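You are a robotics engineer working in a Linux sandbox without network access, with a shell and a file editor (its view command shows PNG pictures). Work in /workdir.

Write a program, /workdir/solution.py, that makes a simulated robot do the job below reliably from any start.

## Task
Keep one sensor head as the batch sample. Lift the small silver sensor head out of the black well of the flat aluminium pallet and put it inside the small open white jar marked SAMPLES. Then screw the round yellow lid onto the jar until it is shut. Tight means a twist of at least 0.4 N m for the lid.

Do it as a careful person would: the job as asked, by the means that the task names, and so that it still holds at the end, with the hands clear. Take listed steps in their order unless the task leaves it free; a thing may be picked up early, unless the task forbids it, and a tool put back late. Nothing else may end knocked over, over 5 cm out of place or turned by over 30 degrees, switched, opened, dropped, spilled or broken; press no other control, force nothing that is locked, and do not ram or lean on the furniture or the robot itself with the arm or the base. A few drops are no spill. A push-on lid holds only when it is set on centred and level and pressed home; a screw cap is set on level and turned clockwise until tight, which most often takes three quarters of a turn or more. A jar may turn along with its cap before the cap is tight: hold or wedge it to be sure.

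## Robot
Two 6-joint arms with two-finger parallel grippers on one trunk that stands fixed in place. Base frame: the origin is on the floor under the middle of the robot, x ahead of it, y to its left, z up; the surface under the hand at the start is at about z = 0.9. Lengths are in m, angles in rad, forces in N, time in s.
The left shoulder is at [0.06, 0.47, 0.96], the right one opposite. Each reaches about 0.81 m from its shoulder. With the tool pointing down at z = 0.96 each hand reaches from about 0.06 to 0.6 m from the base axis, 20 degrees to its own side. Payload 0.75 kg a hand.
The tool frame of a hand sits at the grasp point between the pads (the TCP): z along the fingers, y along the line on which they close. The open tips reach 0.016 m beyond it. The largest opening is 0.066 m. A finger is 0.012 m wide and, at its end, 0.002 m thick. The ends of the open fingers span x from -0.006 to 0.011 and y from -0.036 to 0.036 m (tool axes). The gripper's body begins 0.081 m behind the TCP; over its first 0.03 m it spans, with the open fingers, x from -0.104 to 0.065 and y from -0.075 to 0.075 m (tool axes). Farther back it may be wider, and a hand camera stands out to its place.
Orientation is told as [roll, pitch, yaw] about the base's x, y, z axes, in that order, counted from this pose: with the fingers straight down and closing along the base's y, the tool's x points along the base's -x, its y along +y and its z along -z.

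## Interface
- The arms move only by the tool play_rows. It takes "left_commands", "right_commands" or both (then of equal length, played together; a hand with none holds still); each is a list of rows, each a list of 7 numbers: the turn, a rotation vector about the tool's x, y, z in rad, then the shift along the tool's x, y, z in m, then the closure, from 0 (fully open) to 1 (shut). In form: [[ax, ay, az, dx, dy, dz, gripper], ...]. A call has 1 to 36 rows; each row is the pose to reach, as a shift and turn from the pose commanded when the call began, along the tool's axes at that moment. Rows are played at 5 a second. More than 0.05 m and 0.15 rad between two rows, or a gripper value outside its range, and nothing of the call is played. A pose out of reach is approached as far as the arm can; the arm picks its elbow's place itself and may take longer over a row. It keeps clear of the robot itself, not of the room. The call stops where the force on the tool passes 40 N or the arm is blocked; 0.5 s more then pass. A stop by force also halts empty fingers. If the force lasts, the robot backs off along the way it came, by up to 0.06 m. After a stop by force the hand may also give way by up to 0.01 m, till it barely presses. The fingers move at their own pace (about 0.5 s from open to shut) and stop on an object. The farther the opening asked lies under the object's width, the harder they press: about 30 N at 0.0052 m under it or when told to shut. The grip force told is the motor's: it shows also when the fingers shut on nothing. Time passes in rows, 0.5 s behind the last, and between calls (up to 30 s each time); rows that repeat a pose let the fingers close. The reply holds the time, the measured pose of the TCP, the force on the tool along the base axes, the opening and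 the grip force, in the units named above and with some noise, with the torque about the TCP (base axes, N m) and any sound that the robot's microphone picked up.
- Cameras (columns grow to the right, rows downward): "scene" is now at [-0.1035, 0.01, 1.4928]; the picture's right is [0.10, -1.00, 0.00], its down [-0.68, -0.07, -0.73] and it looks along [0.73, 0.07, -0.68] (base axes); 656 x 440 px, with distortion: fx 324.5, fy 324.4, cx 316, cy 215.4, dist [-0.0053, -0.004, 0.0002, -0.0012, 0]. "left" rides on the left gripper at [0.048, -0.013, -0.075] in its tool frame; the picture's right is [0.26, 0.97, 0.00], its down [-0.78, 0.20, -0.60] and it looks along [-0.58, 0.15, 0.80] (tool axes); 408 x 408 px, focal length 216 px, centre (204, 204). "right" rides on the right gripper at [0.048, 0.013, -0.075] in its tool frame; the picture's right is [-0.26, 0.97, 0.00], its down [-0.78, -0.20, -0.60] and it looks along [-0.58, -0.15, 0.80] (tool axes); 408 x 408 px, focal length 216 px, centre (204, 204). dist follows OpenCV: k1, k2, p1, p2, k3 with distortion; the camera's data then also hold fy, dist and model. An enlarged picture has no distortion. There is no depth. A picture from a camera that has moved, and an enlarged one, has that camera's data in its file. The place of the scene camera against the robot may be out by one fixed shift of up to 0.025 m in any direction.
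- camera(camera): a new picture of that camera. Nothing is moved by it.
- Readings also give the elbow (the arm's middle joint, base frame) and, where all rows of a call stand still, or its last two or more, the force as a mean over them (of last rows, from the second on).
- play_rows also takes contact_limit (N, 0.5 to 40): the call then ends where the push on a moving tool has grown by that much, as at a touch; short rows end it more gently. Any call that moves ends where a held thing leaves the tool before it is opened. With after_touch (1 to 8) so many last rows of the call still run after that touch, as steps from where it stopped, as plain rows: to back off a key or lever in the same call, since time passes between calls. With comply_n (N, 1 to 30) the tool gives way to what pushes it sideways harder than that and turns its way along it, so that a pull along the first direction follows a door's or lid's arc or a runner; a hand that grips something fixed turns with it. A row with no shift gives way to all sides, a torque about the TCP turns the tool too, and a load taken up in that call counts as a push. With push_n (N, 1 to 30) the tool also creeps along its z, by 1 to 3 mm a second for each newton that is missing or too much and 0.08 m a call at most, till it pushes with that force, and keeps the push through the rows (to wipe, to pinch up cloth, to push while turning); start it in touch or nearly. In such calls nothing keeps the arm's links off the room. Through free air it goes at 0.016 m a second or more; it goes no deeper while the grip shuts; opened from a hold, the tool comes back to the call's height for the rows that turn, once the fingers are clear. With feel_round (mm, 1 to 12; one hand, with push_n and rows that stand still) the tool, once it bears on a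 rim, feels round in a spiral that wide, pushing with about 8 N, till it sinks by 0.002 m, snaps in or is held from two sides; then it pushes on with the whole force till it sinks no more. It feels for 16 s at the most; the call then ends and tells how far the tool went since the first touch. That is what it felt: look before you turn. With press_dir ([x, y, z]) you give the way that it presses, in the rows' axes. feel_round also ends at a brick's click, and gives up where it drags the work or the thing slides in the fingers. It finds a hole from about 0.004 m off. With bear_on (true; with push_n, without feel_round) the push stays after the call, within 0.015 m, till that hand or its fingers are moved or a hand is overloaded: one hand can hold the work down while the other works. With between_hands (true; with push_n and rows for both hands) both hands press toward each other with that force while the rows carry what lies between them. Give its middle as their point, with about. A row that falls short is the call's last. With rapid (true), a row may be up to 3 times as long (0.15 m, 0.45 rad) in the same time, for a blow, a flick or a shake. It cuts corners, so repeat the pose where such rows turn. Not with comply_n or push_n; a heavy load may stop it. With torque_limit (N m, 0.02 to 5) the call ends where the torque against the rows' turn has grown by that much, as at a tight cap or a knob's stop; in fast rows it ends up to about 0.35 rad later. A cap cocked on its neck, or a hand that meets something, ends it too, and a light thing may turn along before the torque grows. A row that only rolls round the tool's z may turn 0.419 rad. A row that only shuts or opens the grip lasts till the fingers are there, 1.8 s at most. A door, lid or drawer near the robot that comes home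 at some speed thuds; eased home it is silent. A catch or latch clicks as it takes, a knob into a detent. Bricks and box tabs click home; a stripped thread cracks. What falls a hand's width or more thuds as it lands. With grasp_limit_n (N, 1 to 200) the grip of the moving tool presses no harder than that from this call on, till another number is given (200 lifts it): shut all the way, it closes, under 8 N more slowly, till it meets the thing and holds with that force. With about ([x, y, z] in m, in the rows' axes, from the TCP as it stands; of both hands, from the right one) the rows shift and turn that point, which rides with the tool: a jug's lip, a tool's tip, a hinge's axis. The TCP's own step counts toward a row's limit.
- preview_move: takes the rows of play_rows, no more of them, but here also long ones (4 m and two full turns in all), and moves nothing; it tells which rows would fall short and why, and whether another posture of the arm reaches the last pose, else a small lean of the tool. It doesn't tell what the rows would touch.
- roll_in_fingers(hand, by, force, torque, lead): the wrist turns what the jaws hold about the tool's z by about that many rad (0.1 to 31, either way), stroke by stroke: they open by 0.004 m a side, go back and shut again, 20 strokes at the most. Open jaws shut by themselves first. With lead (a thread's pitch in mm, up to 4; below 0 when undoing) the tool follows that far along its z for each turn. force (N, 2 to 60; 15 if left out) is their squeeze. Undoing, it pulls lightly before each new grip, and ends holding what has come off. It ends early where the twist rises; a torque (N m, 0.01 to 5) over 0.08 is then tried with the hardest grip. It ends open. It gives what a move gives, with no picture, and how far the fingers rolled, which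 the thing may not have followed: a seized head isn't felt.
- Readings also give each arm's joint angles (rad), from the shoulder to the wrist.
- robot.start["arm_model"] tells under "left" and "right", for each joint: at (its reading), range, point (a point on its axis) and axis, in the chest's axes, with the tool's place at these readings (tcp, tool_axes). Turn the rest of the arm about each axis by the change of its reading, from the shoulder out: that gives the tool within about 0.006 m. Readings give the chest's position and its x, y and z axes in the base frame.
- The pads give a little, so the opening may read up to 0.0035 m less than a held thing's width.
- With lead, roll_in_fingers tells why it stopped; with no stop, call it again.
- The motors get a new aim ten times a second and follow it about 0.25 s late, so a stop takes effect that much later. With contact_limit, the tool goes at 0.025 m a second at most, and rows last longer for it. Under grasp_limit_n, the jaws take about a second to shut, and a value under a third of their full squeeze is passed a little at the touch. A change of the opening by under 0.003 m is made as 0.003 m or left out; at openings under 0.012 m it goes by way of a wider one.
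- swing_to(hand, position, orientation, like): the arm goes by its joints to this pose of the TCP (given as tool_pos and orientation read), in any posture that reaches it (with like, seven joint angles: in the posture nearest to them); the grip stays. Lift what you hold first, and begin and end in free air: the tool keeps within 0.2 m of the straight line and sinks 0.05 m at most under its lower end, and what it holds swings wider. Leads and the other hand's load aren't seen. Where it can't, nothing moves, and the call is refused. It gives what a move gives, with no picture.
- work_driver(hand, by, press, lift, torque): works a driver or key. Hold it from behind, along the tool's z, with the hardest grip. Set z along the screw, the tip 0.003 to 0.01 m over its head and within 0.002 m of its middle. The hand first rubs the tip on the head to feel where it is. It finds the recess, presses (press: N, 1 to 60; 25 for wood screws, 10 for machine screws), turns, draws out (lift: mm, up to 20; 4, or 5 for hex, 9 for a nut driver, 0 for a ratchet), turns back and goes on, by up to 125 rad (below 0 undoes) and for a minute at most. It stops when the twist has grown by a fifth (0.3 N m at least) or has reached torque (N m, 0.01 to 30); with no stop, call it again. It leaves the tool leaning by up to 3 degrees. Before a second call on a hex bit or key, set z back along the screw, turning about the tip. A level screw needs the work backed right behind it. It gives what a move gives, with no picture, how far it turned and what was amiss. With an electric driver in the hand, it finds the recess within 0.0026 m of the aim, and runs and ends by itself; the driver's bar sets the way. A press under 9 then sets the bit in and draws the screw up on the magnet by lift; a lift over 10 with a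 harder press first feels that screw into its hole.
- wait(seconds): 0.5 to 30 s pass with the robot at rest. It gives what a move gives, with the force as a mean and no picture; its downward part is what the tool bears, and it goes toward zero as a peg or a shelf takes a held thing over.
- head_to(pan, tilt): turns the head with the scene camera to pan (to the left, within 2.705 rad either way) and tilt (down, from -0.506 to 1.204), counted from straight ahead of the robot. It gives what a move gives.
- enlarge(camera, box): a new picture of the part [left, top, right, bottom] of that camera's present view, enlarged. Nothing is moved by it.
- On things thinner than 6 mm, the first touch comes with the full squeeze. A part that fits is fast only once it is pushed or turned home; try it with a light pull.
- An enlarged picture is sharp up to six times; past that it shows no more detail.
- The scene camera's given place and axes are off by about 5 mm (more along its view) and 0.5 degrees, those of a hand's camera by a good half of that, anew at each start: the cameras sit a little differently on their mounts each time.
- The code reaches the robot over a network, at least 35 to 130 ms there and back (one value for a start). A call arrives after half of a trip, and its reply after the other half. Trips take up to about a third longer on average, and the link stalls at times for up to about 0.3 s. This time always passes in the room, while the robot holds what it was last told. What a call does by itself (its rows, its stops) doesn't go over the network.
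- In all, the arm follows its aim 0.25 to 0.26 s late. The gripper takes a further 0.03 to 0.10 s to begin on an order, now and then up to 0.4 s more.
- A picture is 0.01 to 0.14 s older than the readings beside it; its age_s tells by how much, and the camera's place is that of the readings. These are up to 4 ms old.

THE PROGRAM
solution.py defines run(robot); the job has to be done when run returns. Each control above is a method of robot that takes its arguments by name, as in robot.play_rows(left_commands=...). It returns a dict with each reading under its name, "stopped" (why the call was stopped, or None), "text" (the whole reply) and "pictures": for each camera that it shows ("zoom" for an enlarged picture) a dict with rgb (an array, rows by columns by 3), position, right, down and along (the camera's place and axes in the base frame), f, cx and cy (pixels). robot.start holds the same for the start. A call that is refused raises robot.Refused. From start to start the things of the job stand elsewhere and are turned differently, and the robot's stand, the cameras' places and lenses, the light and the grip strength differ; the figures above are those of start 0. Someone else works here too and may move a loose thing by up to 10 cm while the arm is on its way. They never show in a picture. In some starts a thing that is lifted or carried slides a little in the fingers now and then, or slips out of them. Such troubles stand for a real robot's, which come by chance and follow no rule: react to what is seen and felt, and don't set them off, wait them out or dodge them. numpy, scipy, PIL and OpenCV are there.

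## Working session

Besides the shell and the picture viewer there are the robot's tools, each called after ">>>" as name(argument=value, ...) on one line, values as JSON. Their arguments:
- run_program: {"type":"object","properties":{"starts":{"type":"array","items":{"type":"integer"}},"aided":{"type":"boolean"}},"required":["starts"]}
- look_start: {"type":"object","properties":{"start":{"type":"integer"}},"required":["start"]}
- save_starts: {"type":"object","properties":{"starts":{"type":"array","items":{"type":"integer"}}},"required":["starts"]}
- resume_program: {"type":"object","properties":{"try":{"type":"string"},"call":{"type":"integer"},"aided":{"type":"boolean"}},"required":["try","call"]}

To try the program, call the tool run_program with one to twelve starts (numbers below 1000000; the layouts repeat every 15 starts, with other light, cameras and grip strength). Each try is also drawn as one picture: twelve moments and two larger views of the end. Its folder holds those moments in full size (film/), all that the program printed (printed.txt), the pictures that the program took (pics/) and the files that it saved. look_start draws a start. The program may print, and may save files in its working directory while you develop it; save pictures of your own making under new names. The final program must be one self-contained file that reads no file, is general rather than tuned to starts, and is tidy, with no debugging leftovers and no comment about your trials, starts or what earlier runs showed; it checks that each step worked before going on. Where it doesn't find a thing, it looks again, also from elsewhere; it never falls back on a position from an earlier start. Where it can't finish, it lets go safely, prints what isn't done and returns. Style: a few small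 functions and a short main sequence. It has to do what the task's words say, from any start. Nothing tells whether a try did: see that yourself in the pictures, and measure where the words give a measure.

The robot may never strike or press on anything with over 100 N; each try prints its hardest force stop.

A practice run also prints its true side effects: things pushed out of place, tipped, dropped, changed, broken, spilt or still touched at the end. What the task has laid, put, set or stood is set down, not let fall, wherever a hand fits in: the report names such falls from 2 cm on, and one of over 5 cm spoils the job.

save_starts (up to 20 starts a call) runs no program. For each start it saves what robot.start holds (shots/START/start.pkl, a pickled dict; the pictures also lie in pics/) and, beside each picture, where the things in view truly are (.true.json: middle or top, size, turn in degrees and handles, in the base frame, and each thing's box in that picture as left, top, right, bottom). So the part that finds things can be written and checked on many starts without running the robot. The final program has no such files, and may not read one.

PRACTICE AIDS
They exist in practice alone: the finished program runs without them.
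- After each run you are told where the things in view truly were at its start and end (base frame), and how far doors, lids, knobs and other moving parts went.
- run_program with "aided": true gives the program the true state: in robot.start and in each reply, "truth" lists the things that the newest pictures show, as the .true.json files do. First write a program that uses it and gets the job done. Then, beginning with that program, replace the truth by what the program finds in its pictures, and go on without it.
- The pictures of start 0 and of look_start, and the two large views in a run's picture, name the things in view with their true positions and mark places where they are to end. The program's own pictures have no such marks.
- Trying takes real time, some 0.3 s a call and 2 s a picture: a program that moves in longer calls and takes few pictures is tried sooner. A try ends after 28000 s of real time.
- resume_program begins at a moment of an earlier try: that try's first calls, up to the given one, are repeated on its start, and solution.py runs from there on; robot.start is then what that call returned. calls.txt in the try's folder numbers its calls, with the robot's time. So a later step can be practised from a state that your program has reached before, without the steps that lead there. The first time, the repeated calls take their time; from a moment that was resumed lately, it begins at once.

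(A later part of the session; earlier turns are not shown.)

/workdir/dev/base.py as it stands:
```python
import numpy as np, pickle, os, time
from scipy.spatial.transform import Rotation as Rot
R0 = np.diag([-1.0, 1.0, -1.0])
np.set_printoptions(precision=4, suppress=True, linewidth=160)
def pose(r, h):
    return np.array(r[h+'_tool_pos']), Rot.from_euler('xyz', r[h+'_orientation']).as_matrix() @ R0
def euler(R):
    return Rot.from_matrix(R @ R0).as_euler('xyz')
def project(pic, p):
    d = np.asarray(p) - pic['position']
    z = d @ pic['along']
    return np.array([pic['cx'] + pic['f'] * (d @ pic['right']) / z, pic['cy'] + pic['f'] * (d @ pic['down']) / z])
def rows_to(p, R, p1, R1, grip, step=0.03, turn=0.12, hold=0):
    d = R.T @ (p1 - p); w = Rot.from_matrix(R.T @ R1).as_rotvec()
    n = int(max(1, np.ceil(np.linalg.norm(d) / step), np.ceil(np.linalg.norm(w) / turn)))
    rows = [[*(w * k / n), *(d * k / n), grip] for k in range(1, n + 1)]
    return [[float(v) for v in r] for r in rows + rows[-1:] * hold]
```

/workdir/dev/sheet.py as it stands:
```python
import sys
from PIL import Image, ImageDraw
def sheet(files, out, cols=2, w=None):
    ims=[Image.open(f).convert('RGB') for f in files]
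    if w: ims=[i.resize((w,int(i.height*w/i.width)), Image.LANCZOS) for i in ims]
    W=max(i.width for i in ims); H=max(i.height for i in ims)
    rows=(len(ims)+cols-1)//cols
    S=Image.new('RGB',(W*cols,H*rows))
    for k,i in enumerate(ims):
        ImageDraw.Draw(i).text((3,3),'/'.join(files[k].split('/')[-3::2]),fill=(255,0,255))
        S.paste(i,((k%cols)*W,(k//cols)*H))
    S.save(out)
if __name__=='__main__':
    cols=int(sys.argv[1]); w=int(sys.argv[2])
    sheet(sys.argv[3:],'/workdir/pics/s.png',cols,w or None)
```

View /workdir/pics/s1.png

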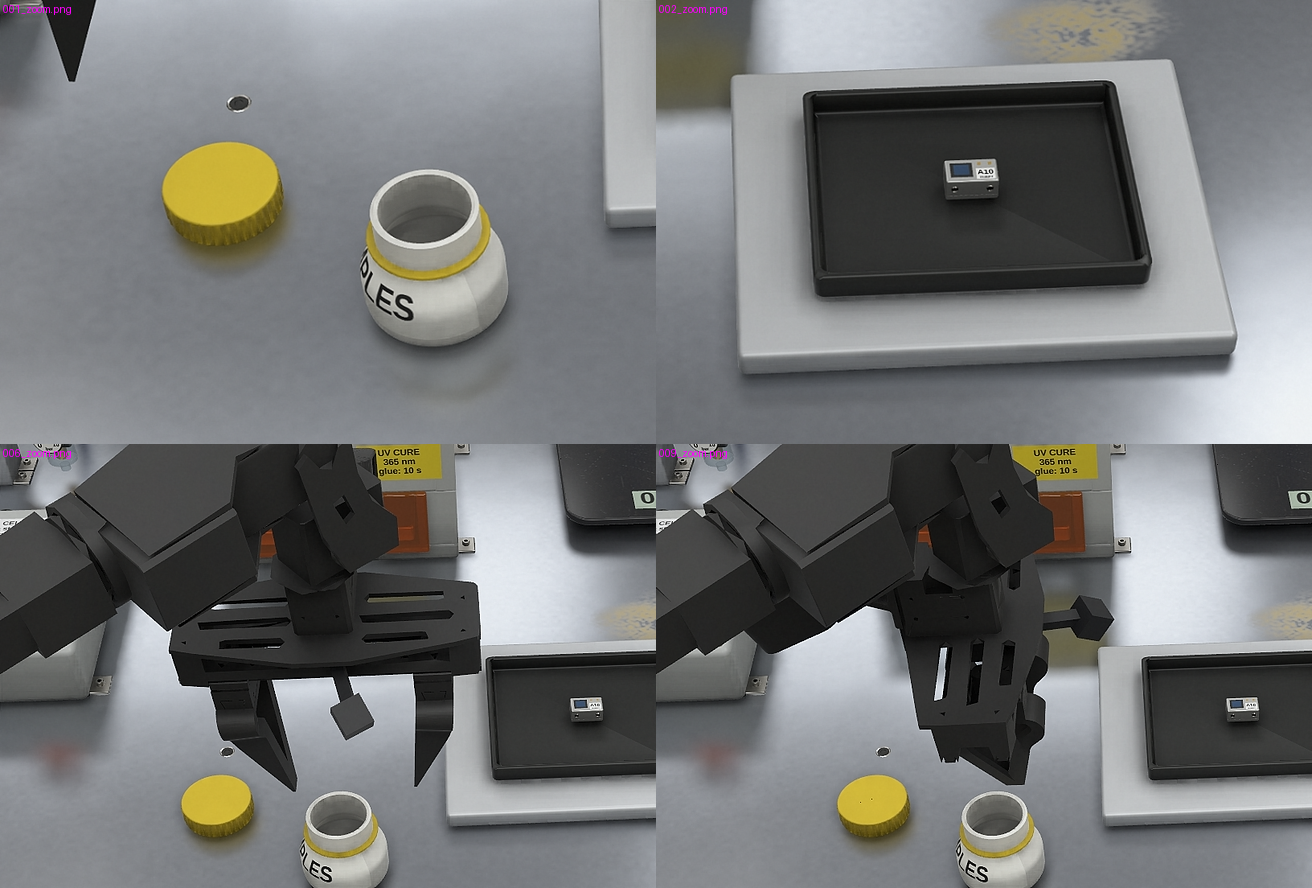

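View /workdir/pics/s.png

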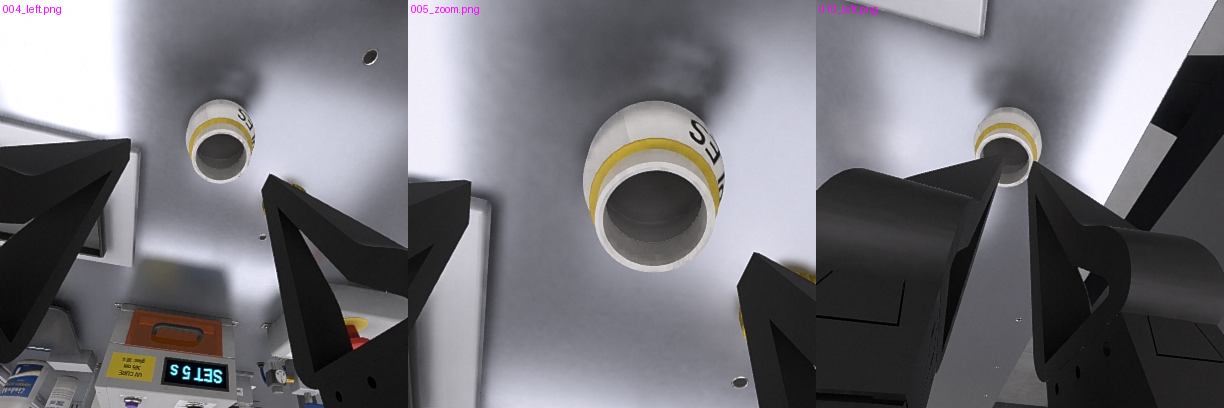

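```bash
cd /workdir; cat dev/base.py > solution.py; cat >> solution.py <<'EOF'
def go(robot, r, h, p1, R1, grip, **kw):
    p, R = pose(r, h)
    rows = rows_to(p, R, np.array(p1), R1, grip, hold=2)
    r = robot.play_rows(**{h+'_commands': rows}, **kw)
    print(h, r['t'], r['stopped'], r[h+'_tool_pos'], r[h+'_orientation'], r[h+'_force'], r[h+'_moment'], r[h+'_joint angles'])
    return r
def run(robot):
    r = robot.start
    sc = r['pictures']['scene']
    r = go(robot, r, 'left', [0.3,0.25,1.13], R0, 0)
    # right tool pointing along +y, horizontal, mount up
    Rh = np.array([[0,0,-1],[-1,0,0],[0,1,0]]).T.astype(float)
    Rh[:,1] = np.cross(Rh[:,2], Rh[:,0])
    r = robot.swing_to(hand='right', position=[0.3,0.0,1.1], orientation=list(euler(Rot.from_euler('x',-0.7).as_matrix()@Rh)))
    print(r['text'])
    u, v = project(sc, (0.3,-0.06,1.16))
    z = robot.enlarge(camera='scene', box=[int(u-135), int(v-90), int(u+135), int(v+90)])
    p,R = pose(r,'right')
    r = go(robot, r, 'right', p, R @ Rot.from_euler('z',0.8).as_matrix(), 0.3)
    z = robot.enlarge(camera='scene', box=[int(u-135), int(v-90), int(u+135), int(v+90)])
    r = go(robot, r, 'right', p, R @ Rot.from_euler('z',-1.0).as_matrix(), 0.3)
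    z = robot.enlarge(camera='scene', box=[int(u-135), int(v-90), int(u+135), int(v+90)])
    r = go(robot, r, 'right', p, R @ Rot.from_euler('z',-2.3).as_matrix(), 0.3)
    z = robot.enlarge(camera='scene', box=[int(u-135), int(v-90), int(u+135), int(v+90)])
    r = go(robot, r, 'right', [0.3,-0.3,1.15], R, 0.0)
    r = go(robot, r, 'left', [0.34,0.05,1.03], R0, 0)
    for ax in range(3):
        for s in [1,1,1,1,1,1,-1,-1,-1,-1,-1,-1]:
            d=[0,0,0]; d[ax]=0.001*s
            r = robot.play_rows(left_commands=[[0,0,0,*d,0]]*2)
            print(ax, s, r['t'], r['left_tool_pos'], r['left_orientation'], r['left_force'], r['left_moment'])
    r = robot.wait(seconds=3)
    print(r['t'], r['left_tool_pos'], r['left_orientation'], r['left_force'], r['left_moment'])
EOF
```

```text
(no output)
```

>>> run_program(starts=[10])

```text
start 10: the program ran to its end; ended at 60 s after 48 calls; force stops 0; side effects: none; picture: runs/003_start10/film.png
truly, at the start (base frame, m): sensor head middle [0.52, -0.09, 0.921], turned -90.0 degrees; sample jar middle [0.408, 0.067, 0.924], turned -173.0 degrees; lid middle [0.46, 0.15, 0.906], turned -90.0 degrees; red emergency stop button middle [0.598, 0.295, 0.965], slid to 0.0 (shut 0.0, open 0.006); conveyor pallet middle [0.52, -0.09, 0.912], turned -90.0 degrees; blue reset button middle [0.603, 0.375, 0.95], slid to -0.0 (shut 0.0, open 0.003); main switch middle [0.657, 0.285, 0.954], turned to 90.0 degrees (shut 0.0, open 90.0); conveyor switch middle [0.657, 0.345, 0.954], turned to 0.0 degrees (shut 0.0, open 70.0)
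truly, at the end (base frame, m): sensor head middle [0.52, -0.09, 0.921], turned -90.0 degrees; sample jar middle [0.408, 0.067, 0.924], turned -173.0 degrees; lid middle [0.46, 0.15, 0.906], turned -90.0 degrees; conveyor pallet middle [0.52, -0.09, 0.912], turned -90.0 degrees; top right drawer middle [0.477, -0.018, 0.748], slid to 0.0 (shut 0.0, open 0.36); red emergency stop button middle [0.598, 0.295, 0.965], slid to 0.0 (shut 0.0, open 0.006); main switch middle [0.657, 0.285, 0.954], turned to 90.0 degrees (shut 0.0, open 90.0); purple start button middle [0.77, 0.04, 1.015], slid to -0.0 (shut 0.0, open 0.003); blue reset button middle [0.603, 0.375, 0.95], slid to -0.0 (shut 0.0, open 0.003); curing drawer middle [0.76, 0.085, 0.927], slid to 0.0 (shut 0.0, open 0.115); cure time dial middle [0.77, 0.13, 1.019], turned to 0.0 degrees (shut 0.0, open 110.0); conveyor switch middle [0.657, 0.345, 0.954], turned to 0.0 degrees (shut 0.0, open 70.0)
truly, parts that move: red emergency stop button slides from 0 (shut) to 6 (open) mm: 0 at the start, 0 to 0 on the way, 0 at the end; blue reset button slides from 0 (shut) to 3 (open) mm: -0 at the start, -0 to -0 on the way, -0 at the end; main switch turns from 0 (shut) to 90 (open) degrees: 90 at the start, 90 to 90 on the way, 90 at the end; conveyor switch turns from 0 (shut) to 70 (open) degrees: 0 at the start, 0 to 0 on the way, 0 at the end; white gauge button slides from 0 (shut) to 3 (open) mm: -0 at the start, -0 to -0 on the way, -0 at the end; transfer switch turns from 0 (shut) to 70 (open) degrees: 0 at the start, 0 to 0 on the way, 0 at the end; top right drawer slides from 0 (shut) to 360 (open) mm: 0 at the start, 0 to 0 on the way, 0 at the end; purple start button slides from 0 (shut) to 3 (open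) mm: -0 at the start, -0 to -0 on the way, -0 at the end
-0.13, 0.01]
0 -1 32.8 [0.3415, 0.0485, 1.0362] [-0.009, -0.011, 0.003] [-12.2, 16.2, -8.9] [-0.43, -0.21, 0.02]
1 1 33.7 [0.3423, 0.0487, 1.0362] [-0.009, -0.011, 0.003] [3.6, -7.2, 5.1] [0.15, 0.18, 0.01]
1 1 34.7 [0.3424, 0.0489, 1.036] [-0.007, -0.011, 0.003] [4.7, -9.4, 6.1] [0.08, 0.12, 0.02]
1 1 35.7 [0.3426, 0.0505, 1.0336] [-0.002, -0.007, 0.004] [7.8, -12.5, 7.9] [0.34, 0.27, 0.01]
1 1 36.6 [0.3424, 0.0512, 1.0306] [0.002, -0.003, 0.003] [9.5, -14.5, 9.0] [0.32, 0.26, 0.05]
1 1 37.6 [0.3423, 0.0517, 1.0274] [0.007, 0.0, 0.003] [11.3, -18.2, 7.3] [0.33, 0.31, 0.04]
1 1 38.6 [0.3422, 0.0528, 1.0249] [0.012, 0.002, 0.003] [12.5, -18.9, 6.0] [0.27, 0.28, 0.03]
1 -1 39.5 [0.3423, 0.0529, 1.0252] [0.01, 0.002, 0.003] [0.7, -2.5, -2.6] [-0.08, 0.0, 0.0]
1 -1 40.5 [0.3427, 0.053, 1.0254] [0.01, 0.002, 0.003] [-2.1, 4.4, -6.5] [-0.1, 0.01, 0.0]
1 -1 41.5 [0.3437, 0.0515, 1.0303] [0.002, -0.005, 0.003] [-6.2, 10.5, -7.4] [-0.37, -0.21, -0.02]
1 -1 42.5 [0.3437, 0.0512, 1.033] [-0.002, -0.007, 0.004] [-6.2, 13.4, -8.7] [-0.37, -0.2, -0.06]
1 -1 43.4 [0.3434, 0.0504, 1.0356] [-0.007, -0.011, 0.003] [-10.0, 15.0, -9.8] [-0.37, -0.2, -0.01]
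1 -1 44.4 [0.3434, 0.0504, 1.0358] [-0.007, -0.011, 0.003] [-8.7, 14.0, -9.2] [-0.38, -0.18, -0.04]
2 1 45.4 [0.3433, 0.0503, 1.0358] [-0.007, -0.011, 0.003] [-3.6, 5.8, -1.9] [-0.06, 0.05, -0.07]
2 1 46.4 [0.3433, 0.0503, 1.0358] [-0.007, -0.011, 0.003] [2.5, -2.0, 4.0] [0.25, 0.18, -0.03]
2 1 47.3 [0.3429, 0.0499, 1.0357] [-0.007, -0.011, 0.003] [0.1, 1.3, 1.9] [0.31, 0.29, -0.06]
2 1 48.3 [0.3433, 0.0495, 1.0339] [-0.007, -0.011, 0.003] [1.9, -3.3, 3.0] [0.23, 0.21, -0.03]
2 1 49.3 [0.3435, 0.049, 1.0337] [-0.01, -0.012, 0.004] [4.0, -4.7, 5.7] [0.36, 0.26, -0.01]
2 1 50.3 [0.3435, 0.049, 1.0335] [-0.009, -0.012, 0.004] [4.0, -3.0, 5.4] [0.32, 0.25, 0.0]
2 -1 51.3 [0.3435, 0.0489, 1.0335] [-0.009, -0.012, 0.004] [2.0, -3.3, 3.4] [0.32, 0.2, -0.01]
2 -1 52.3 [0.3434, 0.0489, 1.0331] [-0.009, -0.012, 0.004] [2.6, -3.2, 2.3] [0.05, 0.08, -0.01]
2 -1 53.2 [0.3434, 0.0489, 1.0331] [-0.009, -0.012, 0.004] [-7.4, 11.2, -4.6] [-0.31, -0.18, 0.0]
2 -1 54.2 [0.3433, 0.0491, 1.0339] [-0.007, -0.01, 0.003] [-11.0, 16.3, -9.1] [-0.36, -0.21, 0.03]
2 -1 55.2 [0.3433, 0.0494, 1.0344] [-0.007, -0.01, 0.003] [-10.0, 15.3, -9.2] [-0.39, -0.19, 0.01]
2 -1 56.2 [0.3432, 0.0496, 1.0359] [-0.007, -0.01, 0.003] [-10.3, 15.5, -9.8] [-0.4, -0.22, 0.01]
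59.7 [0.3433, 0.0494, 1.0364] [-0.007, -0.01, 0.003] [-7.0, 11.2, -7.0] [-0.29, -0.14, -0.02]
```

```bash
cd /workdir/runs/003_start10; head -46 printed.txt | cut -c1-220 | grep -v '^left_\|^chest'; cd pics; python3 /workdir/dev/sheet.py 2 0 *zoom.png
```

```text
left 1.6 None [0.2996, 0.2487, 1.1246] [0.014, 0.012, -0.004] [10.5, -11.8, 9.3] [0.35, 0.24, 0.05] [0.747, -0.077, 0.0, 1.445, 0.0, 1.794, 0.744]
t: 4.1
right_tool_pos: [0.3002, -0.0033, 1.09]
right_orientation: [0.014, -0.846, 1.558]
right_force: [-8.8, -12.4, -5.1]
right_moment: [-0.29, 0.02, 0.21]
right_width: 0.0659
right_grasp_force: 0.1
right_joint angles: [0.92, 0.136, 0.0, 1.524, 0.644, 0.864, -0.915]
right_elbow: [0.12, -0.3911, 1.2491]
head pan, tilt: [-0.056, 0.876]
right 6.5 None [0.3, -0.0019, 1.0918] [0.691, -0.544, 0.569] [-8.7, -13.5, -7.5] [0.23, -0.14, -0.15] [0.922, 0.138, 0.0, 1.517, 0.649, 0.866, -0.12]
right 10.6 None [0.3013, -0.0013, 1.0918] [-0.764, -0.426, 2.735] [3.6, 3.2, 6.8] [-0.32, 0.12, 0.21] [0.922, 0.14, 0.0, 1.517, 0.646, 0.857, -1.913]
right 13.4 None [0.2998, -0.0032, 1.0875] [-0.74, 0.417, -2.723] [-8.5, -11.9, -6.7] [0.23, -0.04, -0.2] [0.927, 0.14, 0.0, 1.518, 0.621, 0.867, -3.056]
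right 18.2 None [0.3019, -0.2984, 1.1471] [0.015, -0.859, 1.566] [7.0, 1.7, -0.6] [-0.07, -0.25, -0.2] [0.084, -0.374, 0.0, 1.888, 0.855, 1.557, -1.471]
left 20.8 None [0.3427, 0.0494, 1.0398] [-0.011, -0.011, 0.004] [-13.0, 21.2, -11.3] [-0.46, -0.15, -0.04] [0.979, 0.559, 0.0, 0.822, -0.002, 1.747, 0.981]
0 1 21.8 [0.3426, 0.0493, 1.0398] [-0.011, -0.011, 0.004] [-3.0, 8.9, -2.0] [-0.2, -0.04, -0.06]
0 1 22.9 [0.3414, 0.0497, 1.0366] [-0.005, -0.007, 0.003] [7.1, -7.8, 6.6] [0.31, 0.28, -0.05]
0 1 23.8 [0.3411, 0.0494, 1.0327] [-0.002, -0.005, 0.003] [9.2, -12.1, 8.3] [0.32, 0.32, -0.03]
0 1 24.9 [0.3399, 0.0489, 1.032] [0.0, -0.005, 0.003] [9.3, -13.7, 7.1] [0.31, 0.31, -0.05]
0 1 25.8 [0.3394, 0.0488, 1.0317] [0.0, -0.005, 0.003] [10.2, -13.5, 7.5] [0.26, 0.32, -0.04]
0 1 26.8 [0.3388, 0.0487, 1.0309] [0.002, -0.003, 0.003] [8.0, -12.6, 6.1] [0.22, 0.23, -0.04]
0 -1 27.8 [0.3385, 0.0486, 1.0309] [0.002, -0.003, 0.003] [4.0, -4.7, 1.7] [0.13, 0.15, -0.03]
0 -1 28.8 [0.3385, 0.0486, 1.0309] [0.002, -0.003, 0.003] [4.8, -8.0, 3.3] [0.13, 0.16, 0.03]
0 -1 29.8 [0.3387, 0.0485, 1.0312] [0.002, -0.003, 0.002] [-7.8, 10.7, -8.5] [-0.16, -0.07, 0.03]
0 -1 30.7 [0.34, 0.048, 1.0339] [-0.003, -0.007, 0.003] [-9.7, 13.5, -9.5] [-0.41, -0.16, 0.01]
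0 -1 31.8 [0.3403, 0.048, 1.0342] [-0.005, -0.009, 0.003] [-9.6, 13.5, -8.4] [-0.32, -0.13, 0.01]
0 -1 32.8 [0.3415, 0.0485, 1.0362] [-0.009, -0.011, 0.003] [-12.2, 16.2, -8.9] [-0.43, -0.21, 0.02]
1 1 33.7 [0.3423, 0.0487, 1.0362] [-0.009, -0.011, 0.003] [3.6, -7.2, 5.1] [0.15, 0.18, 0.01]
1 1 34.7 [0.3424, 0.0489, 1.036] [-0.007, -0.011, 0.003] [4.7, -9.4, 6.1] [0.08, 0.12, 0.02]
1 1 35.7 [0.3426, 0.0505, 1.0336] [-0.002, -0.007, 0.004] [7.8, -12.5, 7.9] [0.34, 0.27, 0.01]
1 1 36.6 [0.3424, 0.0512, 1.0306] [0.002, -0.003, 0.003] [9.5, -14.5, 9.0] [0.32, 0.26, 0.05]
1 1 37.6 [0.3423, 0.0517, 1.0274] [0.007, 0.0, 0.003] [11.3, -18.2, 7.3] [0.33, 0.31, 0.04]
1 1 38.6 [0.3422, 0.0528, 1.0249] [0.012, 0.002, 0.003] [12.5, -18.9, 6.0] [0.27, 0.28, 0.03]
1 -1 39.5 [0.3423, 0.0529, 1.0252] [0.01, 0.002, 0.003] [0.7, -2.5, -2.6] [-0.08, 0.0, 0.0]
1 -1 40.5 [0.3427, 0.053, 1.0254] [0.01, 0.002, 0.003] [-2.1, 4.4, -6.5] [-0.1, 0.01, 0.0]
```

View /workdir/pics/s.png

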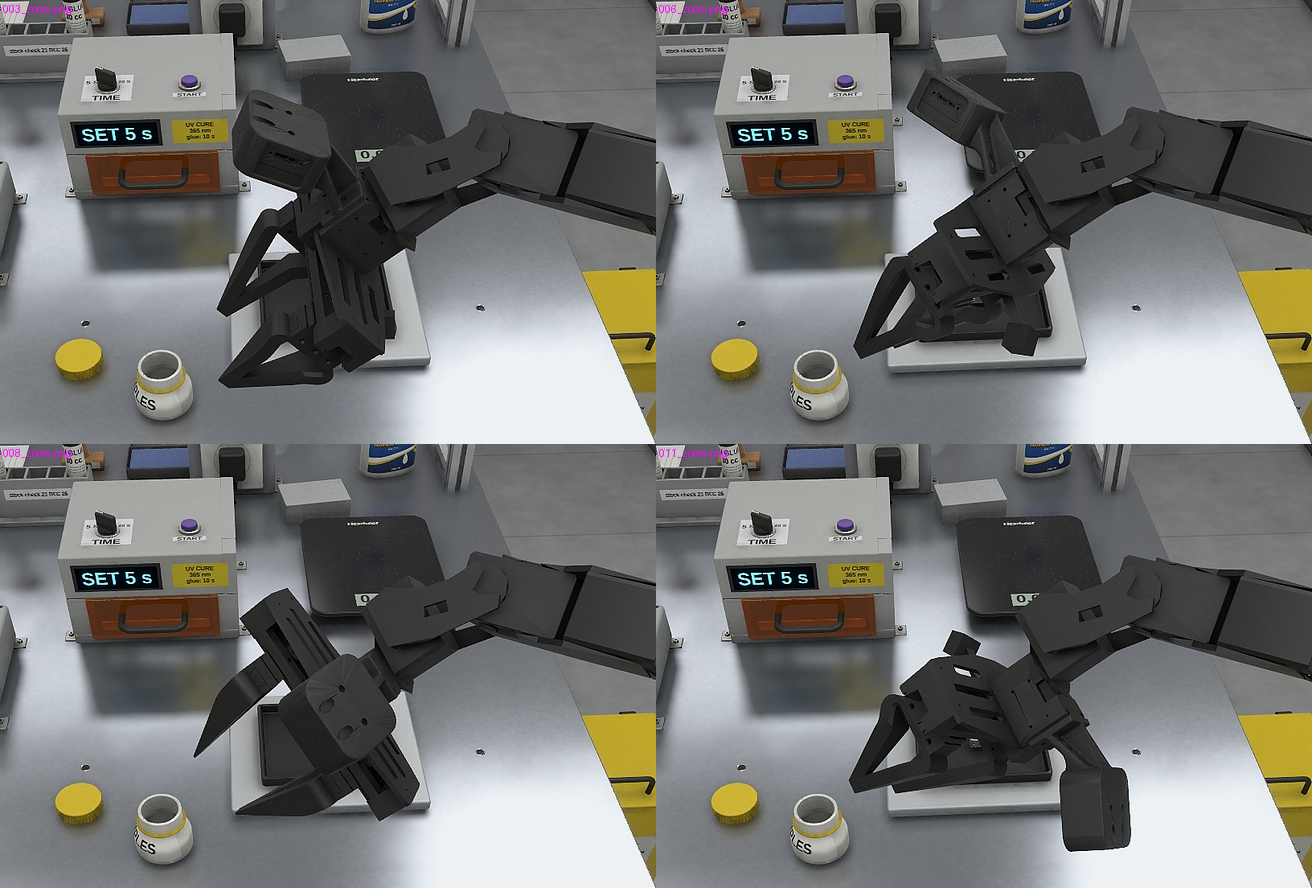

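```bash
cd /workdir; cat >> dev/base.py <<'EOF'
J6 = [0, 1, 3, 4, 5, 6]
class Kin:
    def __init__(self, start, h):
        m = start['arm_model'][h]
        A = np.array(start['chest axes']).T; o = np.array(start['chest position'])
        self.q0 = np.array(m['at'])[J6]; self.rng = np.array(m['range'])[J6]
        self.pt = np.array(m['point'])[J6] @ A.T + o; self.ax = np.array(m['axis'])[J6] @ A.T
        self.ax /= np.linalg.norm(self.ax, axis=1)[:, None]
        self.p0 = A @ m['tcp'] + o; self.R0 = Rot.from_matrix(A @ np.array(m['tool_axes']).T).as_matrix()
    def fk(self, q, jac=False):
        R = np.eye(3); t = np.zeros(3); axes = []; pts = []
        for a, p, d in zip(self.ax, self.pt, q - self.q0):
            axes.append(R @ a); pts.append(R @ p + t)
            Q = Rot.from_rotvec(a * d).as_matrix()
            t = t + R @ (p - Q @ p); R = R @ Q
        p = R @ self.p0 + t
        if jac:
            return p, R @ self.R0, np.array([[*np.cross(a, p - o), *a] for a, o in zip(axes, pts)]).T
        return p, R @ self.R0
    def ik(self, p, R, q):
        q = np.array(q, float)
        for _ in range(60):
            p1, R1, J = self.fk(q, True)
            e = np.r_[p - p1, Rot.from_matrix(R @ R1.T).as_rotvec()]
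            if np.abs(e).max() < 1e-6: break
            d = np.linalg.solve(J.T @ J + 1e-6 * np.eye(6), J.T @ e)
            q += d * min(1, 0.3 / np.abs(d).max())
        return q
class Log:
    def __init__(self, robot):
        self.robot = robot; self.start = robot.start; self.Refused = robot.Refused; self.log = [('start', {}, {k: v for k, v in robot.start.items() if k != 'pictures'})]
    def __getattr__(self, name):
        def call(**kw):
            r = getattr(self.robot, name)(**kw)
            self.log.append((name, kw, {k: v for k, v in r.items() if k != 'pictures'}))
            return r
        return call
    def save(self):
        pickle.dump(self.log, open('log.pkl', 'wb'))
EOF
cat dev/base.py > solution.py; cat >> solution.py <<'EOF'
def run(robot):
    robot = Log(robot)
    r = robot.start
    out = []
    for h, P in (('left', [0.33,0.06,1.03]), ('right', [0.42,-0.15,1.03])):
        K = Kin(r if h=='left' else robot.start, h)
        cp, cR = pose(robot.start, h)
        qc = np.array(robot.start[h+'_joint angles'])[J6]
        def cmd(p, R, hold=1):
            nonlocal cp, cR, r, qc
            r = robot.play_rows(**{h+'_commands': rows_to(cp, cR, p, R, 0, hold=hold)})
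            cp, cR = p, R
            qc = K.ik(p, R, qc)
            q = np.array(r[h+'_joint angles'])[J6]
            out.append((h, qc.copy(), q, r[h+'_force'], r[h+'_moment'], pose(r,h), K.fk(q), r['t']))
        cmd(np.array(P), R0)
        q0 = qc.copy()
        for j in range(6):
            for v in [0.01,0.02,0.03,0.04,0.03,0.02,0.01,0,-0.01,-0.02,0.02,0]:
                q = q0.copy(); q[j] += v
                cmd(*K.fk(q))
        cmd(np.array([0.3,0.35 if h=='left' else -0.35,1.13]), R0)
    pickle.dump(out, open('out.pkl','wb'))
    # is the small camera solid?
    Rh = np.array([[0,0,-1],[-1,0,0],[0,1,0]]).T.astype(float)
    Rh[:,1] = np.cross(Rh[:,2], Rh[:,0])
    R = Rot.from_euler('z',-0.5).as_matrix()@Rot.from_euler('x',-0.2).as_matrix()@Rh
    r = robot.swing_to(hand='right', position=[0.39,-0.02,1.03], orientation=list(euler(R)))
    print(r['text'])
    p, R = pose(r, 'right')
    r = robot.play_rows(right_commands=rows_to(p, R, p-[0,0,0.11], R, 0, step=0.005), contact_limit=12)
    print(r['text'])
    u, v = project(robot.start['pictures']['scene'], (0.36,-0.06,0.96))
    z = robot.enlarge(camera='scene', box=[int(u-90), int(v-60), int(u+90), int(v+60)])
    robot.save()
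EOF
```

```text
(no output)
```

>>> run_program(starts=[10])

```text
start 10: the program ran to its end; ended at 161 s after 151 calls; force stops 0; side effects: none; picture: runs/004_start10/film.png
truly, at the start (base frame, m): sensor head middle [0.52, -0.09, 0.921], turned -90.0 degrees; sample jar middle [0.408, 0.067, 0.924], turned -173.0 degrees; lid middle [0.46, 0.15, 0.906], turned -90.0 degrees; red emergency stop button middle [0.598, 0.295, 0.965], slid to 0.0 (shut 0.0, open 0.006); conveyor pallet middle [0.52, -0.09, 0.912], turned -90.0 degrees; blue reset button middle [0.603, 0.375, 0.95], slid to -0.0 (shut 0.0, open 0.003); main switch middle [0.657, 0.285, 0.954], turned to 90.0 degrees (shut 0.0, open 90.0); conveyor switch middle [0.657, 0.345, 0.954], turned to 0.0 degrees (shut 0.0, open 70.0)
truly, at the end (base frame, m): sensor head middle [0.52, -0.09, 0.921], turned -90.0 degrees; sample jar middle [0.408, 0.067, 0.924], turned -173.0 degrees; conveyor pallet middle [0.52, -0.09, 0.912], turned -90.0 degrees; lid middle [0.46, 0.15, 0.906], turned -90.0 degrees; glue barrel middle [0.434, -0.027, 0.737], turned -90.0 degrees; top right drawer middle [0.477, -0.018, 0.748], slid to 0.0 (shut 0.0, open 0.36); glue barrel middle [0.434, 0.043, 0.737], turned -90.0 degrees; glue barrel middle [0.434, 0.113, 0.737], turned -90.0 degrees; red emergency stop button middle [0.598, 0.295, 0.965], slid to 0.0 (shut 0.0, open 0.006); blue reset button middle [0.603, 0.375, 0.95], slid to -0.0 (shut 0.0, open 0.003); black camera button middle [0.603, 0.425, 0.95], slid to -0.0 (shut 0.0, open 0.003); middle right drawer middle [0.47, -0.018, 0.583], slid to 0.0 (shut 0.0, open 0.36); white gauge button middle [0.603, 0.475, 0.95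], slid to -0.0 (shut 0.0, open 0.003); curing drawer middle [0.76, 0.085, 0.927], slid to 0.0 (shut 0.0, open 0.115); purple start button middle [0.77, 0.04, 1.015], slid to -0.0 (shut 0.0, open 0.003); green glue button middle [0.603, 0.525, 0.95], slid to -0.0 (shut 0.0, open 0.003)
truly, parts that move: red emergency stop button slides from 0 (shut) to 6 (open) mm: 0 at the start, 0 to 0 on the way, 0 at the end; blue reset button slides from 0 (shut) to 3 (open) mm: -0 at the start, -0 to -0 on the way, -0 at the end; main switch turns from 0 (shut) to 90 (open) degrees: 90 at the start, 90 to 90 on the way, 90 at the end; conveyor switch turns from 0 (shut) to 70 (open) degrees: 0 at the start, 0 to 0 on the way, 0 at the end; top right drawer slides from 0 (shut) to 360 (open) mm: 0 at the start, 0 to 0 on the way, 0 at the end; purple start button slides from 0 (shut) to 3 (open) mm: -0 at the start, -0 to -0 on the way, -0 at the end; curing drawer slides from 0 (shut) to 115 (open) mm: 0 at the start, 0 to 0 on the way, 0 at the end; cure time dial turns from 0 (shut) to 110 (open) degrees: 0 at the start, 0 to 0 on the way, 0 at the end
t: 156.1
left_tool_pos: [0.2994, 0.3515, 1.1304]
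left_orientation: [-0.007, 0.001, 0.002]
left_force: [1.1, -0.3, 0.7]
left_moment: [0.0, -0.02, 0.03]
left_width: 0.0659
left_grasp_force: 0.2
left_joint angles: [0.456, -0.281, 0.0, 1.634, 0.007, 1.789, 0.457]
left_elbow: [0.036, 0.482, 1.265]
right_tool_pos: [0.3925, -0.0214, 1.0274]
right_orientation: [0.012, -1.363, 1.051]
right_force: [2.8, 1.7, 6.9]
right_moment: [-0.31, 0.13, -0.1]
right_width: 0.0659
right_grasp_force: 0.0
right_joint angles: [0.864, 0.208, 0.0, 1.976, -0.469, -0.443, 0.389]
right_elbow: [0.1378, -0.3792, 1.241]
chest position: [-0.0001, 0.0001, 0.9601]
chest axes: [[1.0, 0.0, 0.0], [0.0, 1.0, 0.0], [0.0, 0.0, 1.0]]
head pan, tilt: [-0.056, 0.876]
t: 160.8
left_tool_pos: [0.2994, 0.3515, 1.1305]
left_orientation: [-0.007, 0.0, 0.002]
left_force: [0.2, -0.1, 1.0]
left_moment: [0.09, 0.13, 0.04]
left_width: 0.0659
left_grasp_force: 0.0
left_joint angles: [0.456, -0.283, 0.0, 1.634, 0.007, 1.789, 0.457]
left_elbow: [0.036, 0.482, 1.265]
right_tool_pos: [0.3923, -0.0192, 0.9482]
right_orientation: [0.049, -1.391, 1.014]
right_force: [0.1, 0.6, -1.6]
right_moment: [-0.01, 0.11, -0.08]
right_width: 0.0659
right_grasp_force: 0.0
right_joint angles: [0.866, 0.401, 0.0, 2.037, -0.304, -0.707, 0.206]
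right_elbow: [0.172, -0.3391, 1.2129]
right joints allow a turn about the tool's z of: [2.793, -3.142]
chest position: [-0.0001, 0.0002, 0.9601]
chest axes: [[1.0, 0.0, 0.0001], [0.0, 1.0, -0.0001], [-0.0001, 0.0001, 1.0]]
head pan, tilt: [-0.056, 0.876]
stopped in row 20 (right hand): the force on the tool changed by as much as was asked; the commanded pose now lies on the row's line, as far along as the tool got
```

```bash
cd /workdir; cat > dev/an1.py <<'EOF'
import sys; sys.path.insert(0,'dev')
from base import *
out=pickle.load(open('runs/004_start10/out.pkl','rb'))
for h in ['left','right']:
    o=[x for x in out if x[0]==h]
    print(h, 'fk err', max(np.abs(x[5][0]-x[6][0]).max() for x in o), 'first', (o[0][1]-o[0][2])*1000)
    for j in range(6):
        print(j,'lead', np.round([(x[1][j]-x[2][j])*1000 for x in o[1+12*j:13+12*j]],1))
    print('all leads during joint 2 sweep'); 
    if h=='left':
      for x in o[25:37]: print(np.round((x[1]-x[2])*1000,1), x[3], x[4])
    # force vs lead
    log=pickle.load(open('runs/004_start10/log.pkl','rb'))
    K=Kin(log[0][2],h)
    T=np.array([K.fk(x[2],True)[2].T@np.r_[x[3],x[4]] for x in o]); L=np.array([x[1]-x[2] for x in o])
    for j in range(6):
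        c=np.polyfit(L[:,j],T[:,j],1); print(j,c,np.std(T[:,j]-np.polyval(c,L[:,j])), np.std(T[:,j]))
    print(np.diff([x[7] for x in o])[:12])
EOF
python3 dev/an1.py
```

```text
left fk err 0.0008254493555566178 first [ -1.7579  15.162  -13.171    2.6008  -5.0396   1.3983]
0 lead [ 0.2  1.2  0.2  0.2 -6.8 -2.8 -3.8 -2.8 -4.8 -0.8  3.2 -2.8]
1 lead [  9.2   9.2   8.2   4.2  -5.8 -15.8 -25.8 -35.8 -38.8 -37.8   3.2 -17.8]
2 lead [ 9.8 12.8  9.8 12.8  4.8 -0.2  7.8  4.8  4.8  7.8 15.8  2.8]
3 lead [ 8.6  6.6  4.6  2.6  0.6 -0.4  0.6 -1.4  2.6  1.6  4.6 -1.4]
4 lead [ -0.  -4.   6.   3.  -7.  -8.  -6.  -3.  -5.  -1.   3. -12.]
5 lead [ 2.4  7.4 -1.6 -0.6 -5.6 -8.6 -0.6 -3.6 -3.6 -6.6  2.4 -3.6]
all leads during joint 2 sweep
[  0.2 -16.8   9.8   3.6  -3.    1.4] [8.3, -12.9, 7.0] [0.12, 0.19, -0.01]
[ -1.8 -16.8  12.8   5.6  -3.    1.4] [9.0, -12.9, 5.5] [0.3, 0.31, -0.02]
[ -1.8 -16.8   9.8   2.6  -3.    1.4] [8.0, -12.5, 6.8] [0.4, 0.14, 0.01]
[ -1.8 -16.8  12.8   0.6  -3.    1.4] [2.9, -5.7, 1.7] [-0.17, -0.16, 0.02]
[ -1.8 -16.8   4.8   3.6  -5.    1.4] [-0.2, -0.1, -2.1] [0.02, 0.16, 0.02]
[ -1.8 -16.8  -0.2   3.6  -5.    1.4] [-4.1, 7.4, -6.9] [-0.07, -0.08, 0.0]
[ -1.8 -16.8   7.8   3.6  -7.    1.4] [-1.3, 2.3, -3.7] [0.15, 0.1, -0.05]
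[ -1.8 -16.8   4.8   3.6  -7.    1.4] [-5.7, 9.1, -7.3] [-0.18, -0.13, 0.0]
[ -1.8 -16.8   4.8   3.6  -7.   -0.6] [-5.7, 9.7, -8.0] [-0.27, -0.14, -0.03]
[ -1.8 -16.8   7.8   3.6  -5.   -0.6] [-6.5, 10.0, -8.1] [-0.33, -0.21, 0.02]
[ -1.8 -14.8  15.8   3.6  -3.   -0.6] [7.8, -11.5, 5.6] [0.08, -0.01, -0.02]
[ -1.8 -16.8   2.8   3.6  -7.   -0.6] [-4.6, 7.0, -4.9] [0.15, 0.13, 0.01]
0 [-38.4402  -0.0191] 0.269149892328857 0.275636821029153
1 [0.1877 0.3246] 1.5028441009599853 1.502845452562218
2 [-223.1752    1.337 ] 2.8968823072442205 3.1074573585303997
3 [-37.5869   0.1314] 0.12006680625018384 0.1392413049890158
4 [-151.8372   -0.4935] 2.0527299249214828 2.129941582191177
5 [-0.193   0.0001] 0.028466797093215687 0.02847034402129374
[1.  0.9 1.1 1.  0.9 1.  1.  1.  0.9 1.  1.  1. ]
right fk err 0.001037795080176318 first [ -3.9063   6.2215 -26.6941   9.5218  10.7152  -2.8042]
0 lead [-1.9 -2.9 -2.9  0.1 -7.9 -7.9 -8.9 -8.9 -7.9 -7.9 -3.9 -8.9]
1 lead [ -4.8   0.2   1.2   1.2  -8.8 -18.8 -28.8 -38.8 -43.8 -44.8 -11.8 -31.8]
2 lead [  8.3   4.3   3.3   1.3  -6.7 -13.7  -7.7   1.3  -6.7  -0.7   9.3  -1.7]
3 lead [17.5 17.5 16.5 17.5 13.5 11.5 13.5 14.5 14.5 15.5 18.5 16.5]
4 lead [  6.7   3.7   6.7  -3.3   3.7  -8.3  -2.3  -9.3 -10.3  -9.3  -1.3  -3.3]
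5 lead [ 0.2  1.2  3.2 -0.8 -5.8 -8.8 -6.8 -9.8 -3.8 -6.8  0.2 -4.8]
all leads during joint 2 sweep
0 [-80.8435  -0.3838] 0.282001750165966 0.3208954310661204
1 [-11.0938   0.1793] 1.6210775998626952 1.6251887190679994
2 [-235.3684    0.1562] 3.006342817894269 3.3440269883084595
3 [-25.7578   0.3748] 0.14250506901325546 0.14934086352654113
4 [-111.2915   -0.3437] 2.134719513278833 2.1880393556018287
5 [-4.3102 -0.0019] 0.03289209472918422 0.03503852202122539
[1.  1.  1.  0.9 1.  1.  1.  0.9 1.  0.9 1.1 1. ]
```

```bash
cd /workdir; cat > dev/an1.py <<'EOF'
import sys; sys.path.insert(0,'dev')
from base import *
out=pickle.load(open('runs/004_start10/out.pkl','rb'))
log=pickle.load(open('runs/004_start10/log.pkl','rb'))
for h in ['right']:
    o=[x for x in out if x[0]==h]
    K=Kin(log[0][2],h)
    for x in o[0:37]:
        J=K.fk(x[2],True)[2]
        print(np.round((x[1]-o[0][1])*1000)[:3], np.round((x[1]-x[2])*1000,0), x[3], x[4], np.round(J.T@np.r_[x[3],x[4]],1), np.round((x[5][0]-K.fk(x[1])[0])*1000,1))
EOF
python3 dev/an1.py
```

```text
[0. 0. 0.] [ -4.   6. -27.  10.  11.  -3.] [-16.1, -15.7, -8.8] [0.31, -0.18, 0.05] [-0.5  2.4  6.4 -0.1  4.1 -0. ] [-2.1 -1.8 -5.1]
[10. -0.  0.] [ -2.  -1. -16.  10.   2.  -3.] [-15.7, -15.9, -9.7] [0.25, -0.24, 0.02] [-0.6  2.9  6.6 -0.2  4.1 -0. ] [-0.9 -2.5 -4.9]
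[20. -0.  0.] [ -3.  -3. -11.  15.   2.  -5.] [-16.3, -15.8, -9.4] [0.27, -0.2, 0.04] [-0.2  2.7  6.5 -0.   4.2 -0. ] [-0.  -2.1 -5. ]
[30. -0.  0.] [-3. -6. -7. 15. -3. -5.] [-11.5, -11.9, -4.9] [0.08, -0.03, 0.04] [-0.4  1.2  4.3 -0.1  3.2 -0. ] [-0.  -2.4 -5. ]
[40. -0.  0.] [ 0. -6. -6. 11. -3. -5.] [-15.1, -16.5, -9.3] [0.05, -0.18, 0.01] [-0.7  2.8  6.6 -0.4  4.3 -0. ] [ 0.4 -2.4 -5.1]
[30. -0.  0.] [-8. -8. -6. 15. -3. -6.] [-16.0, -14.0, -7.0] [0.2, -0.06, 0.04] [ 0.4  1.8  5.7  0.3  4.  -0. ] [-1.6 -0.1 -4.9]
[20. -0.  0.] [-8. -8. -4. 13. -5. -5.] [-15.5, -13.3, -6.6] [-0.09, 0.01, -0.07] [0.3 1.9 5.7 0.1 4.1 0.1] [-1.6  0.1 -5.4]
[10. -0.  0.] [ -9. -10.  -4.  13.  -2.  -3.] [-12.5, -9.7, -5.3] [-0.03, 0.13, -0.02] [0.6 1.7 4.5 0.3 3.2 0. ] [-1.4  0.8 -5.2]
[-0. -0.  0.] [ -9. -13.   5.  13.  -3.  -1.] [1.8, 2.7, 3.4] [-0.19, 0.31, 0.06] [ 0.5 -1.1 -1.2  0.2 -0.3 -0.1] [-0.1  1.6 -5.2]
[-10.  -0.   0.] [ -8. -13.   5.  13.  -5.  -1.] [-2.7, -0.9, 0.9] [0.17, -0.19, 0.03] [ 0.6 -0.9 -0.1  0.2  0.3 -0. ] [ 0.1  1.5 -4.8]
[-20.  -0.   0.] [ -8. -13.   5.  13.  -7.  -1.] [-10.9, -7.6, -4.1] [0.22, -0.23, -0.04] [0.6 0.8 3.2 0.3 2.3 0. ] [-0.1  1.  -4.8]
[20. -0.  0.] [ -4. -15.   5.  17.  -5.  -3.] [-4.6, -5.1, 0.9] [-0.2, 0.15, 0.01] [-0.3 -0.6  1.2 -0.2  1.6 -0. ] [ 1.9 -0.7 -5.1]
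[-0. -0.  0.] [ -9. -15.   5.  13.  -3.  -3.] [4.2, 4.7, 4.5] [0.03, -0.02, -0.02] [ 0.3 -1.8 -2.5  0.1 -1.3  0. ] [ 0.1  1.6 -5.2]
[-0. 10.  0.] [-7. -5. -4. 13.  5. -3.] [6.4, 5.7, 7.8] [-0.19, 0.26, -0.04] [-0.  -2.9 -3.5  0.  -1.4  0. ] [-0.4  1.1 -3.3]
[-0. 20.  0.] [-7.  0. -6. 13.  2. -5.] [-2.8, -3.0, 1.9] [0.08, -0.03, 0.05] [-0.1 -1.2  0.1 -0.   0.7 -0.1] [-1.2  0.3 -1.5]
[-0. 30.  0.] [-7.  1. -6. 13.  2. -3.] [2.0, 1.6, 7.2] [-0.23, 0.27, -0.07] [-0.1 -3.  -2.2 -0.  -0.1  0.1] [-0.9 -0.1 -0.5]
[-0. 40.  0.] [-7.  1. -6. 13.  2. -3.] [-1.6, -1.0, 4.0] [-0.18, 0.2, -0.04] [ 0.1 -1.8 -0.5  0.1  0.7  0. ] [-0.7 -0.5 -1.5]
[-0. 30.  0.] [-5. -9. -6. 13. -5. -3.] [-9.2, -6.2, -3.0] [-0.02, 0.1, -0.02] [0.7 1.  3.  0.4 2.3 0. ] [-1.2 -1.1 -6. ]
[-0. 20.  0.] [ -5. -19.  -6.  13.  -7.  -3.] [-12.1, -10.8, -7.9] [0.27, -0.22, -0.01] [-0.   2.7  5.   0.1  2.8  0. ] [ -0.8  -0.8 -10.8]
[-0. 10.  0.] [ -5. -29.  -4.  13.  -7.  -3.] [-8.6, -8.3, -8.7] [0.29, -0.25, -0.04] [-0.3  3.2  4.4 -0.   1.9  0. ] [ -0.2  -0.3 -15.2]
[-0. -0.  0.] [ -5. -39.  -4.  13.  -5.  -3.] [-3.2, -3.6, -8.0] [0.22, -0.25, -0.05] [-0.3  3.3  2.9 -0.1  0.5  0.1] [  0.4   0.4 -19.8]
[ -0. -10.   0.] [ -5. -44.  -2.  13.  -5.  -3.] [9.4, 7.6, -1.0] [-0.23, 0.25, -0.05] [-0.3  1.5 -1.6 -0.1 -2.1  0. ] [  0.9   0.9 -21.3]
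[ -0. -20.   0.] [ -5. -45.   0.  13.  -5.  -3.] [4.1, 3.6, -3.8] [0.05, -0.03, -0.02] [-0.   2.1  0.1  0.  -1.2  0. ] [  1.4   1.2 -22.3]
[-0. 20.  0.] [ -5. -12.   5.  13.  -9.  -3.] [-8.9, -8.3, -2.8] [-0.06, 0.07, 0.02] [-0.1  0.8  3.1 -0.   2.5 -0. ] [ 0.1  0.1 -4.5]
[-0. -0.  0.] [ -5. -32.   5.  13.  -3.  -3.] [7.8, 7.5, 2.0] [-0.02, 0.04, -0.01] [ 0.2 -0.3 -2.5  0.1 -2.1  0. ] [  1.6   1.3 -14.4]
[-0. -0. 10.] [ -5. -32.   8.  13.  -2.  -3.] [14.0, 12.9, 6.3] [0.0, 0.04, -0.02] [ 0.1 -2.  -5.3  0.1 -3.7  0. ] [  2.3   1.9 -13. ]
[-0. -0. 20.] [ -5. -32.   4.  13.  -2.  -3.] [7.6, 7.1, 0.9] [0.22, -0.23, 0.0] [ 0.1 -0.2 -2.5  0.1 -2.4  0. ] [  2.    1.3 -13.7]
[-0. -0. 30.] [ -5. -31.   3.  13.  -2.  -3.] [15.8, 14.6, 5.1] [-0.15, 0.21, -0.04] [ 0.2 -1.2 -5.3  0.1 -4.   0. ] [  1.5   1.2 -13.8]
[-0. -0. 40.] [ -5. -31.   1.  13.  -2.  -3.] [16.1, 14.7, 6.7] [-0.12, 0.24, -0.02] [ 0.1 -2.  -5.9  0.1 -4.   0. ] [  1.2   0.8 -14.2]
[-0. -0. 30.] [ -5. -31.  -7.  13.   4.  -3.] [3.2, 4.3, -1.9] [0.17, -0.1, -0.05] [ 0.5  1.  -0.7  0.3 -1.3  0. ] [  0.8   0.3 -16.5]
[-0. -0. 20.] [ -5. -31. -14.  13.  -0.  -3.] [-5.3, -4.6, -7.2] [0.01, 0.03, -0.02] [0.  3.1 3.4 0.1 1.3 0. ] [ -0.7  -0.8 -18.5]
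[-0. -0. 10.] [ -5. -31.  -8.  13.  -7.  -1.] [-6.4, -4.8, -6.2] [-0.14, 0.31, -0.01] [ 0.3  2.9  3.6  0.3  1.8 -0. ] [ -0.4  -0.7 -16.5]
[-0. -0.  0.] [ -5. -31.   1.  13.  -7.  -1.] [1.6, 3.7, 0.0] [-0.2, 0.27, -0.04] [ 0.8  0.5 -0.3  0.4 -0.4  0. ] [  0.8   0.1 -13.8]
[ -0.  -0. -10.] [ -4. -29.  -7.  13.  -5.  -1.] [-2.9, -1.2, -4.0] [-0.21, 0.27, -0.02] [0.5 2.1 2.1 0.2 0.9 0. ] [  0.   -0.6 -16.1]
[ -0.  -0. -20.] [ -4. -29.  -1.  13.  -7.  -1.] [2.4, 2.2, -0.4] [-0.19, 0.25, 0.01] [ 0.   0.7 -0.1  0.  -0.3 -0. ] [  0.7  -0.2 -14.6]
[-0. -0. 20.] [ -4. -29.   9.  13.  -5.  -1.] [12.1, 11.2, 6.7] [-0.08, 0.12, 0.0] [ 0.2 -2.2 -4.9  0.1 -3.1 -0. ] [  2.2   1.3 -11.2]
[-0. -0.  0.] [ -4. -29.  -2.  13.  -5.  -1.] [-9.2, -7.5, -7.2] [0.05, -0.01, -0.02] [0.2 2.8 4.3 0.2 2.3 0. ] [  0.5  -0.3 -14.8]
```

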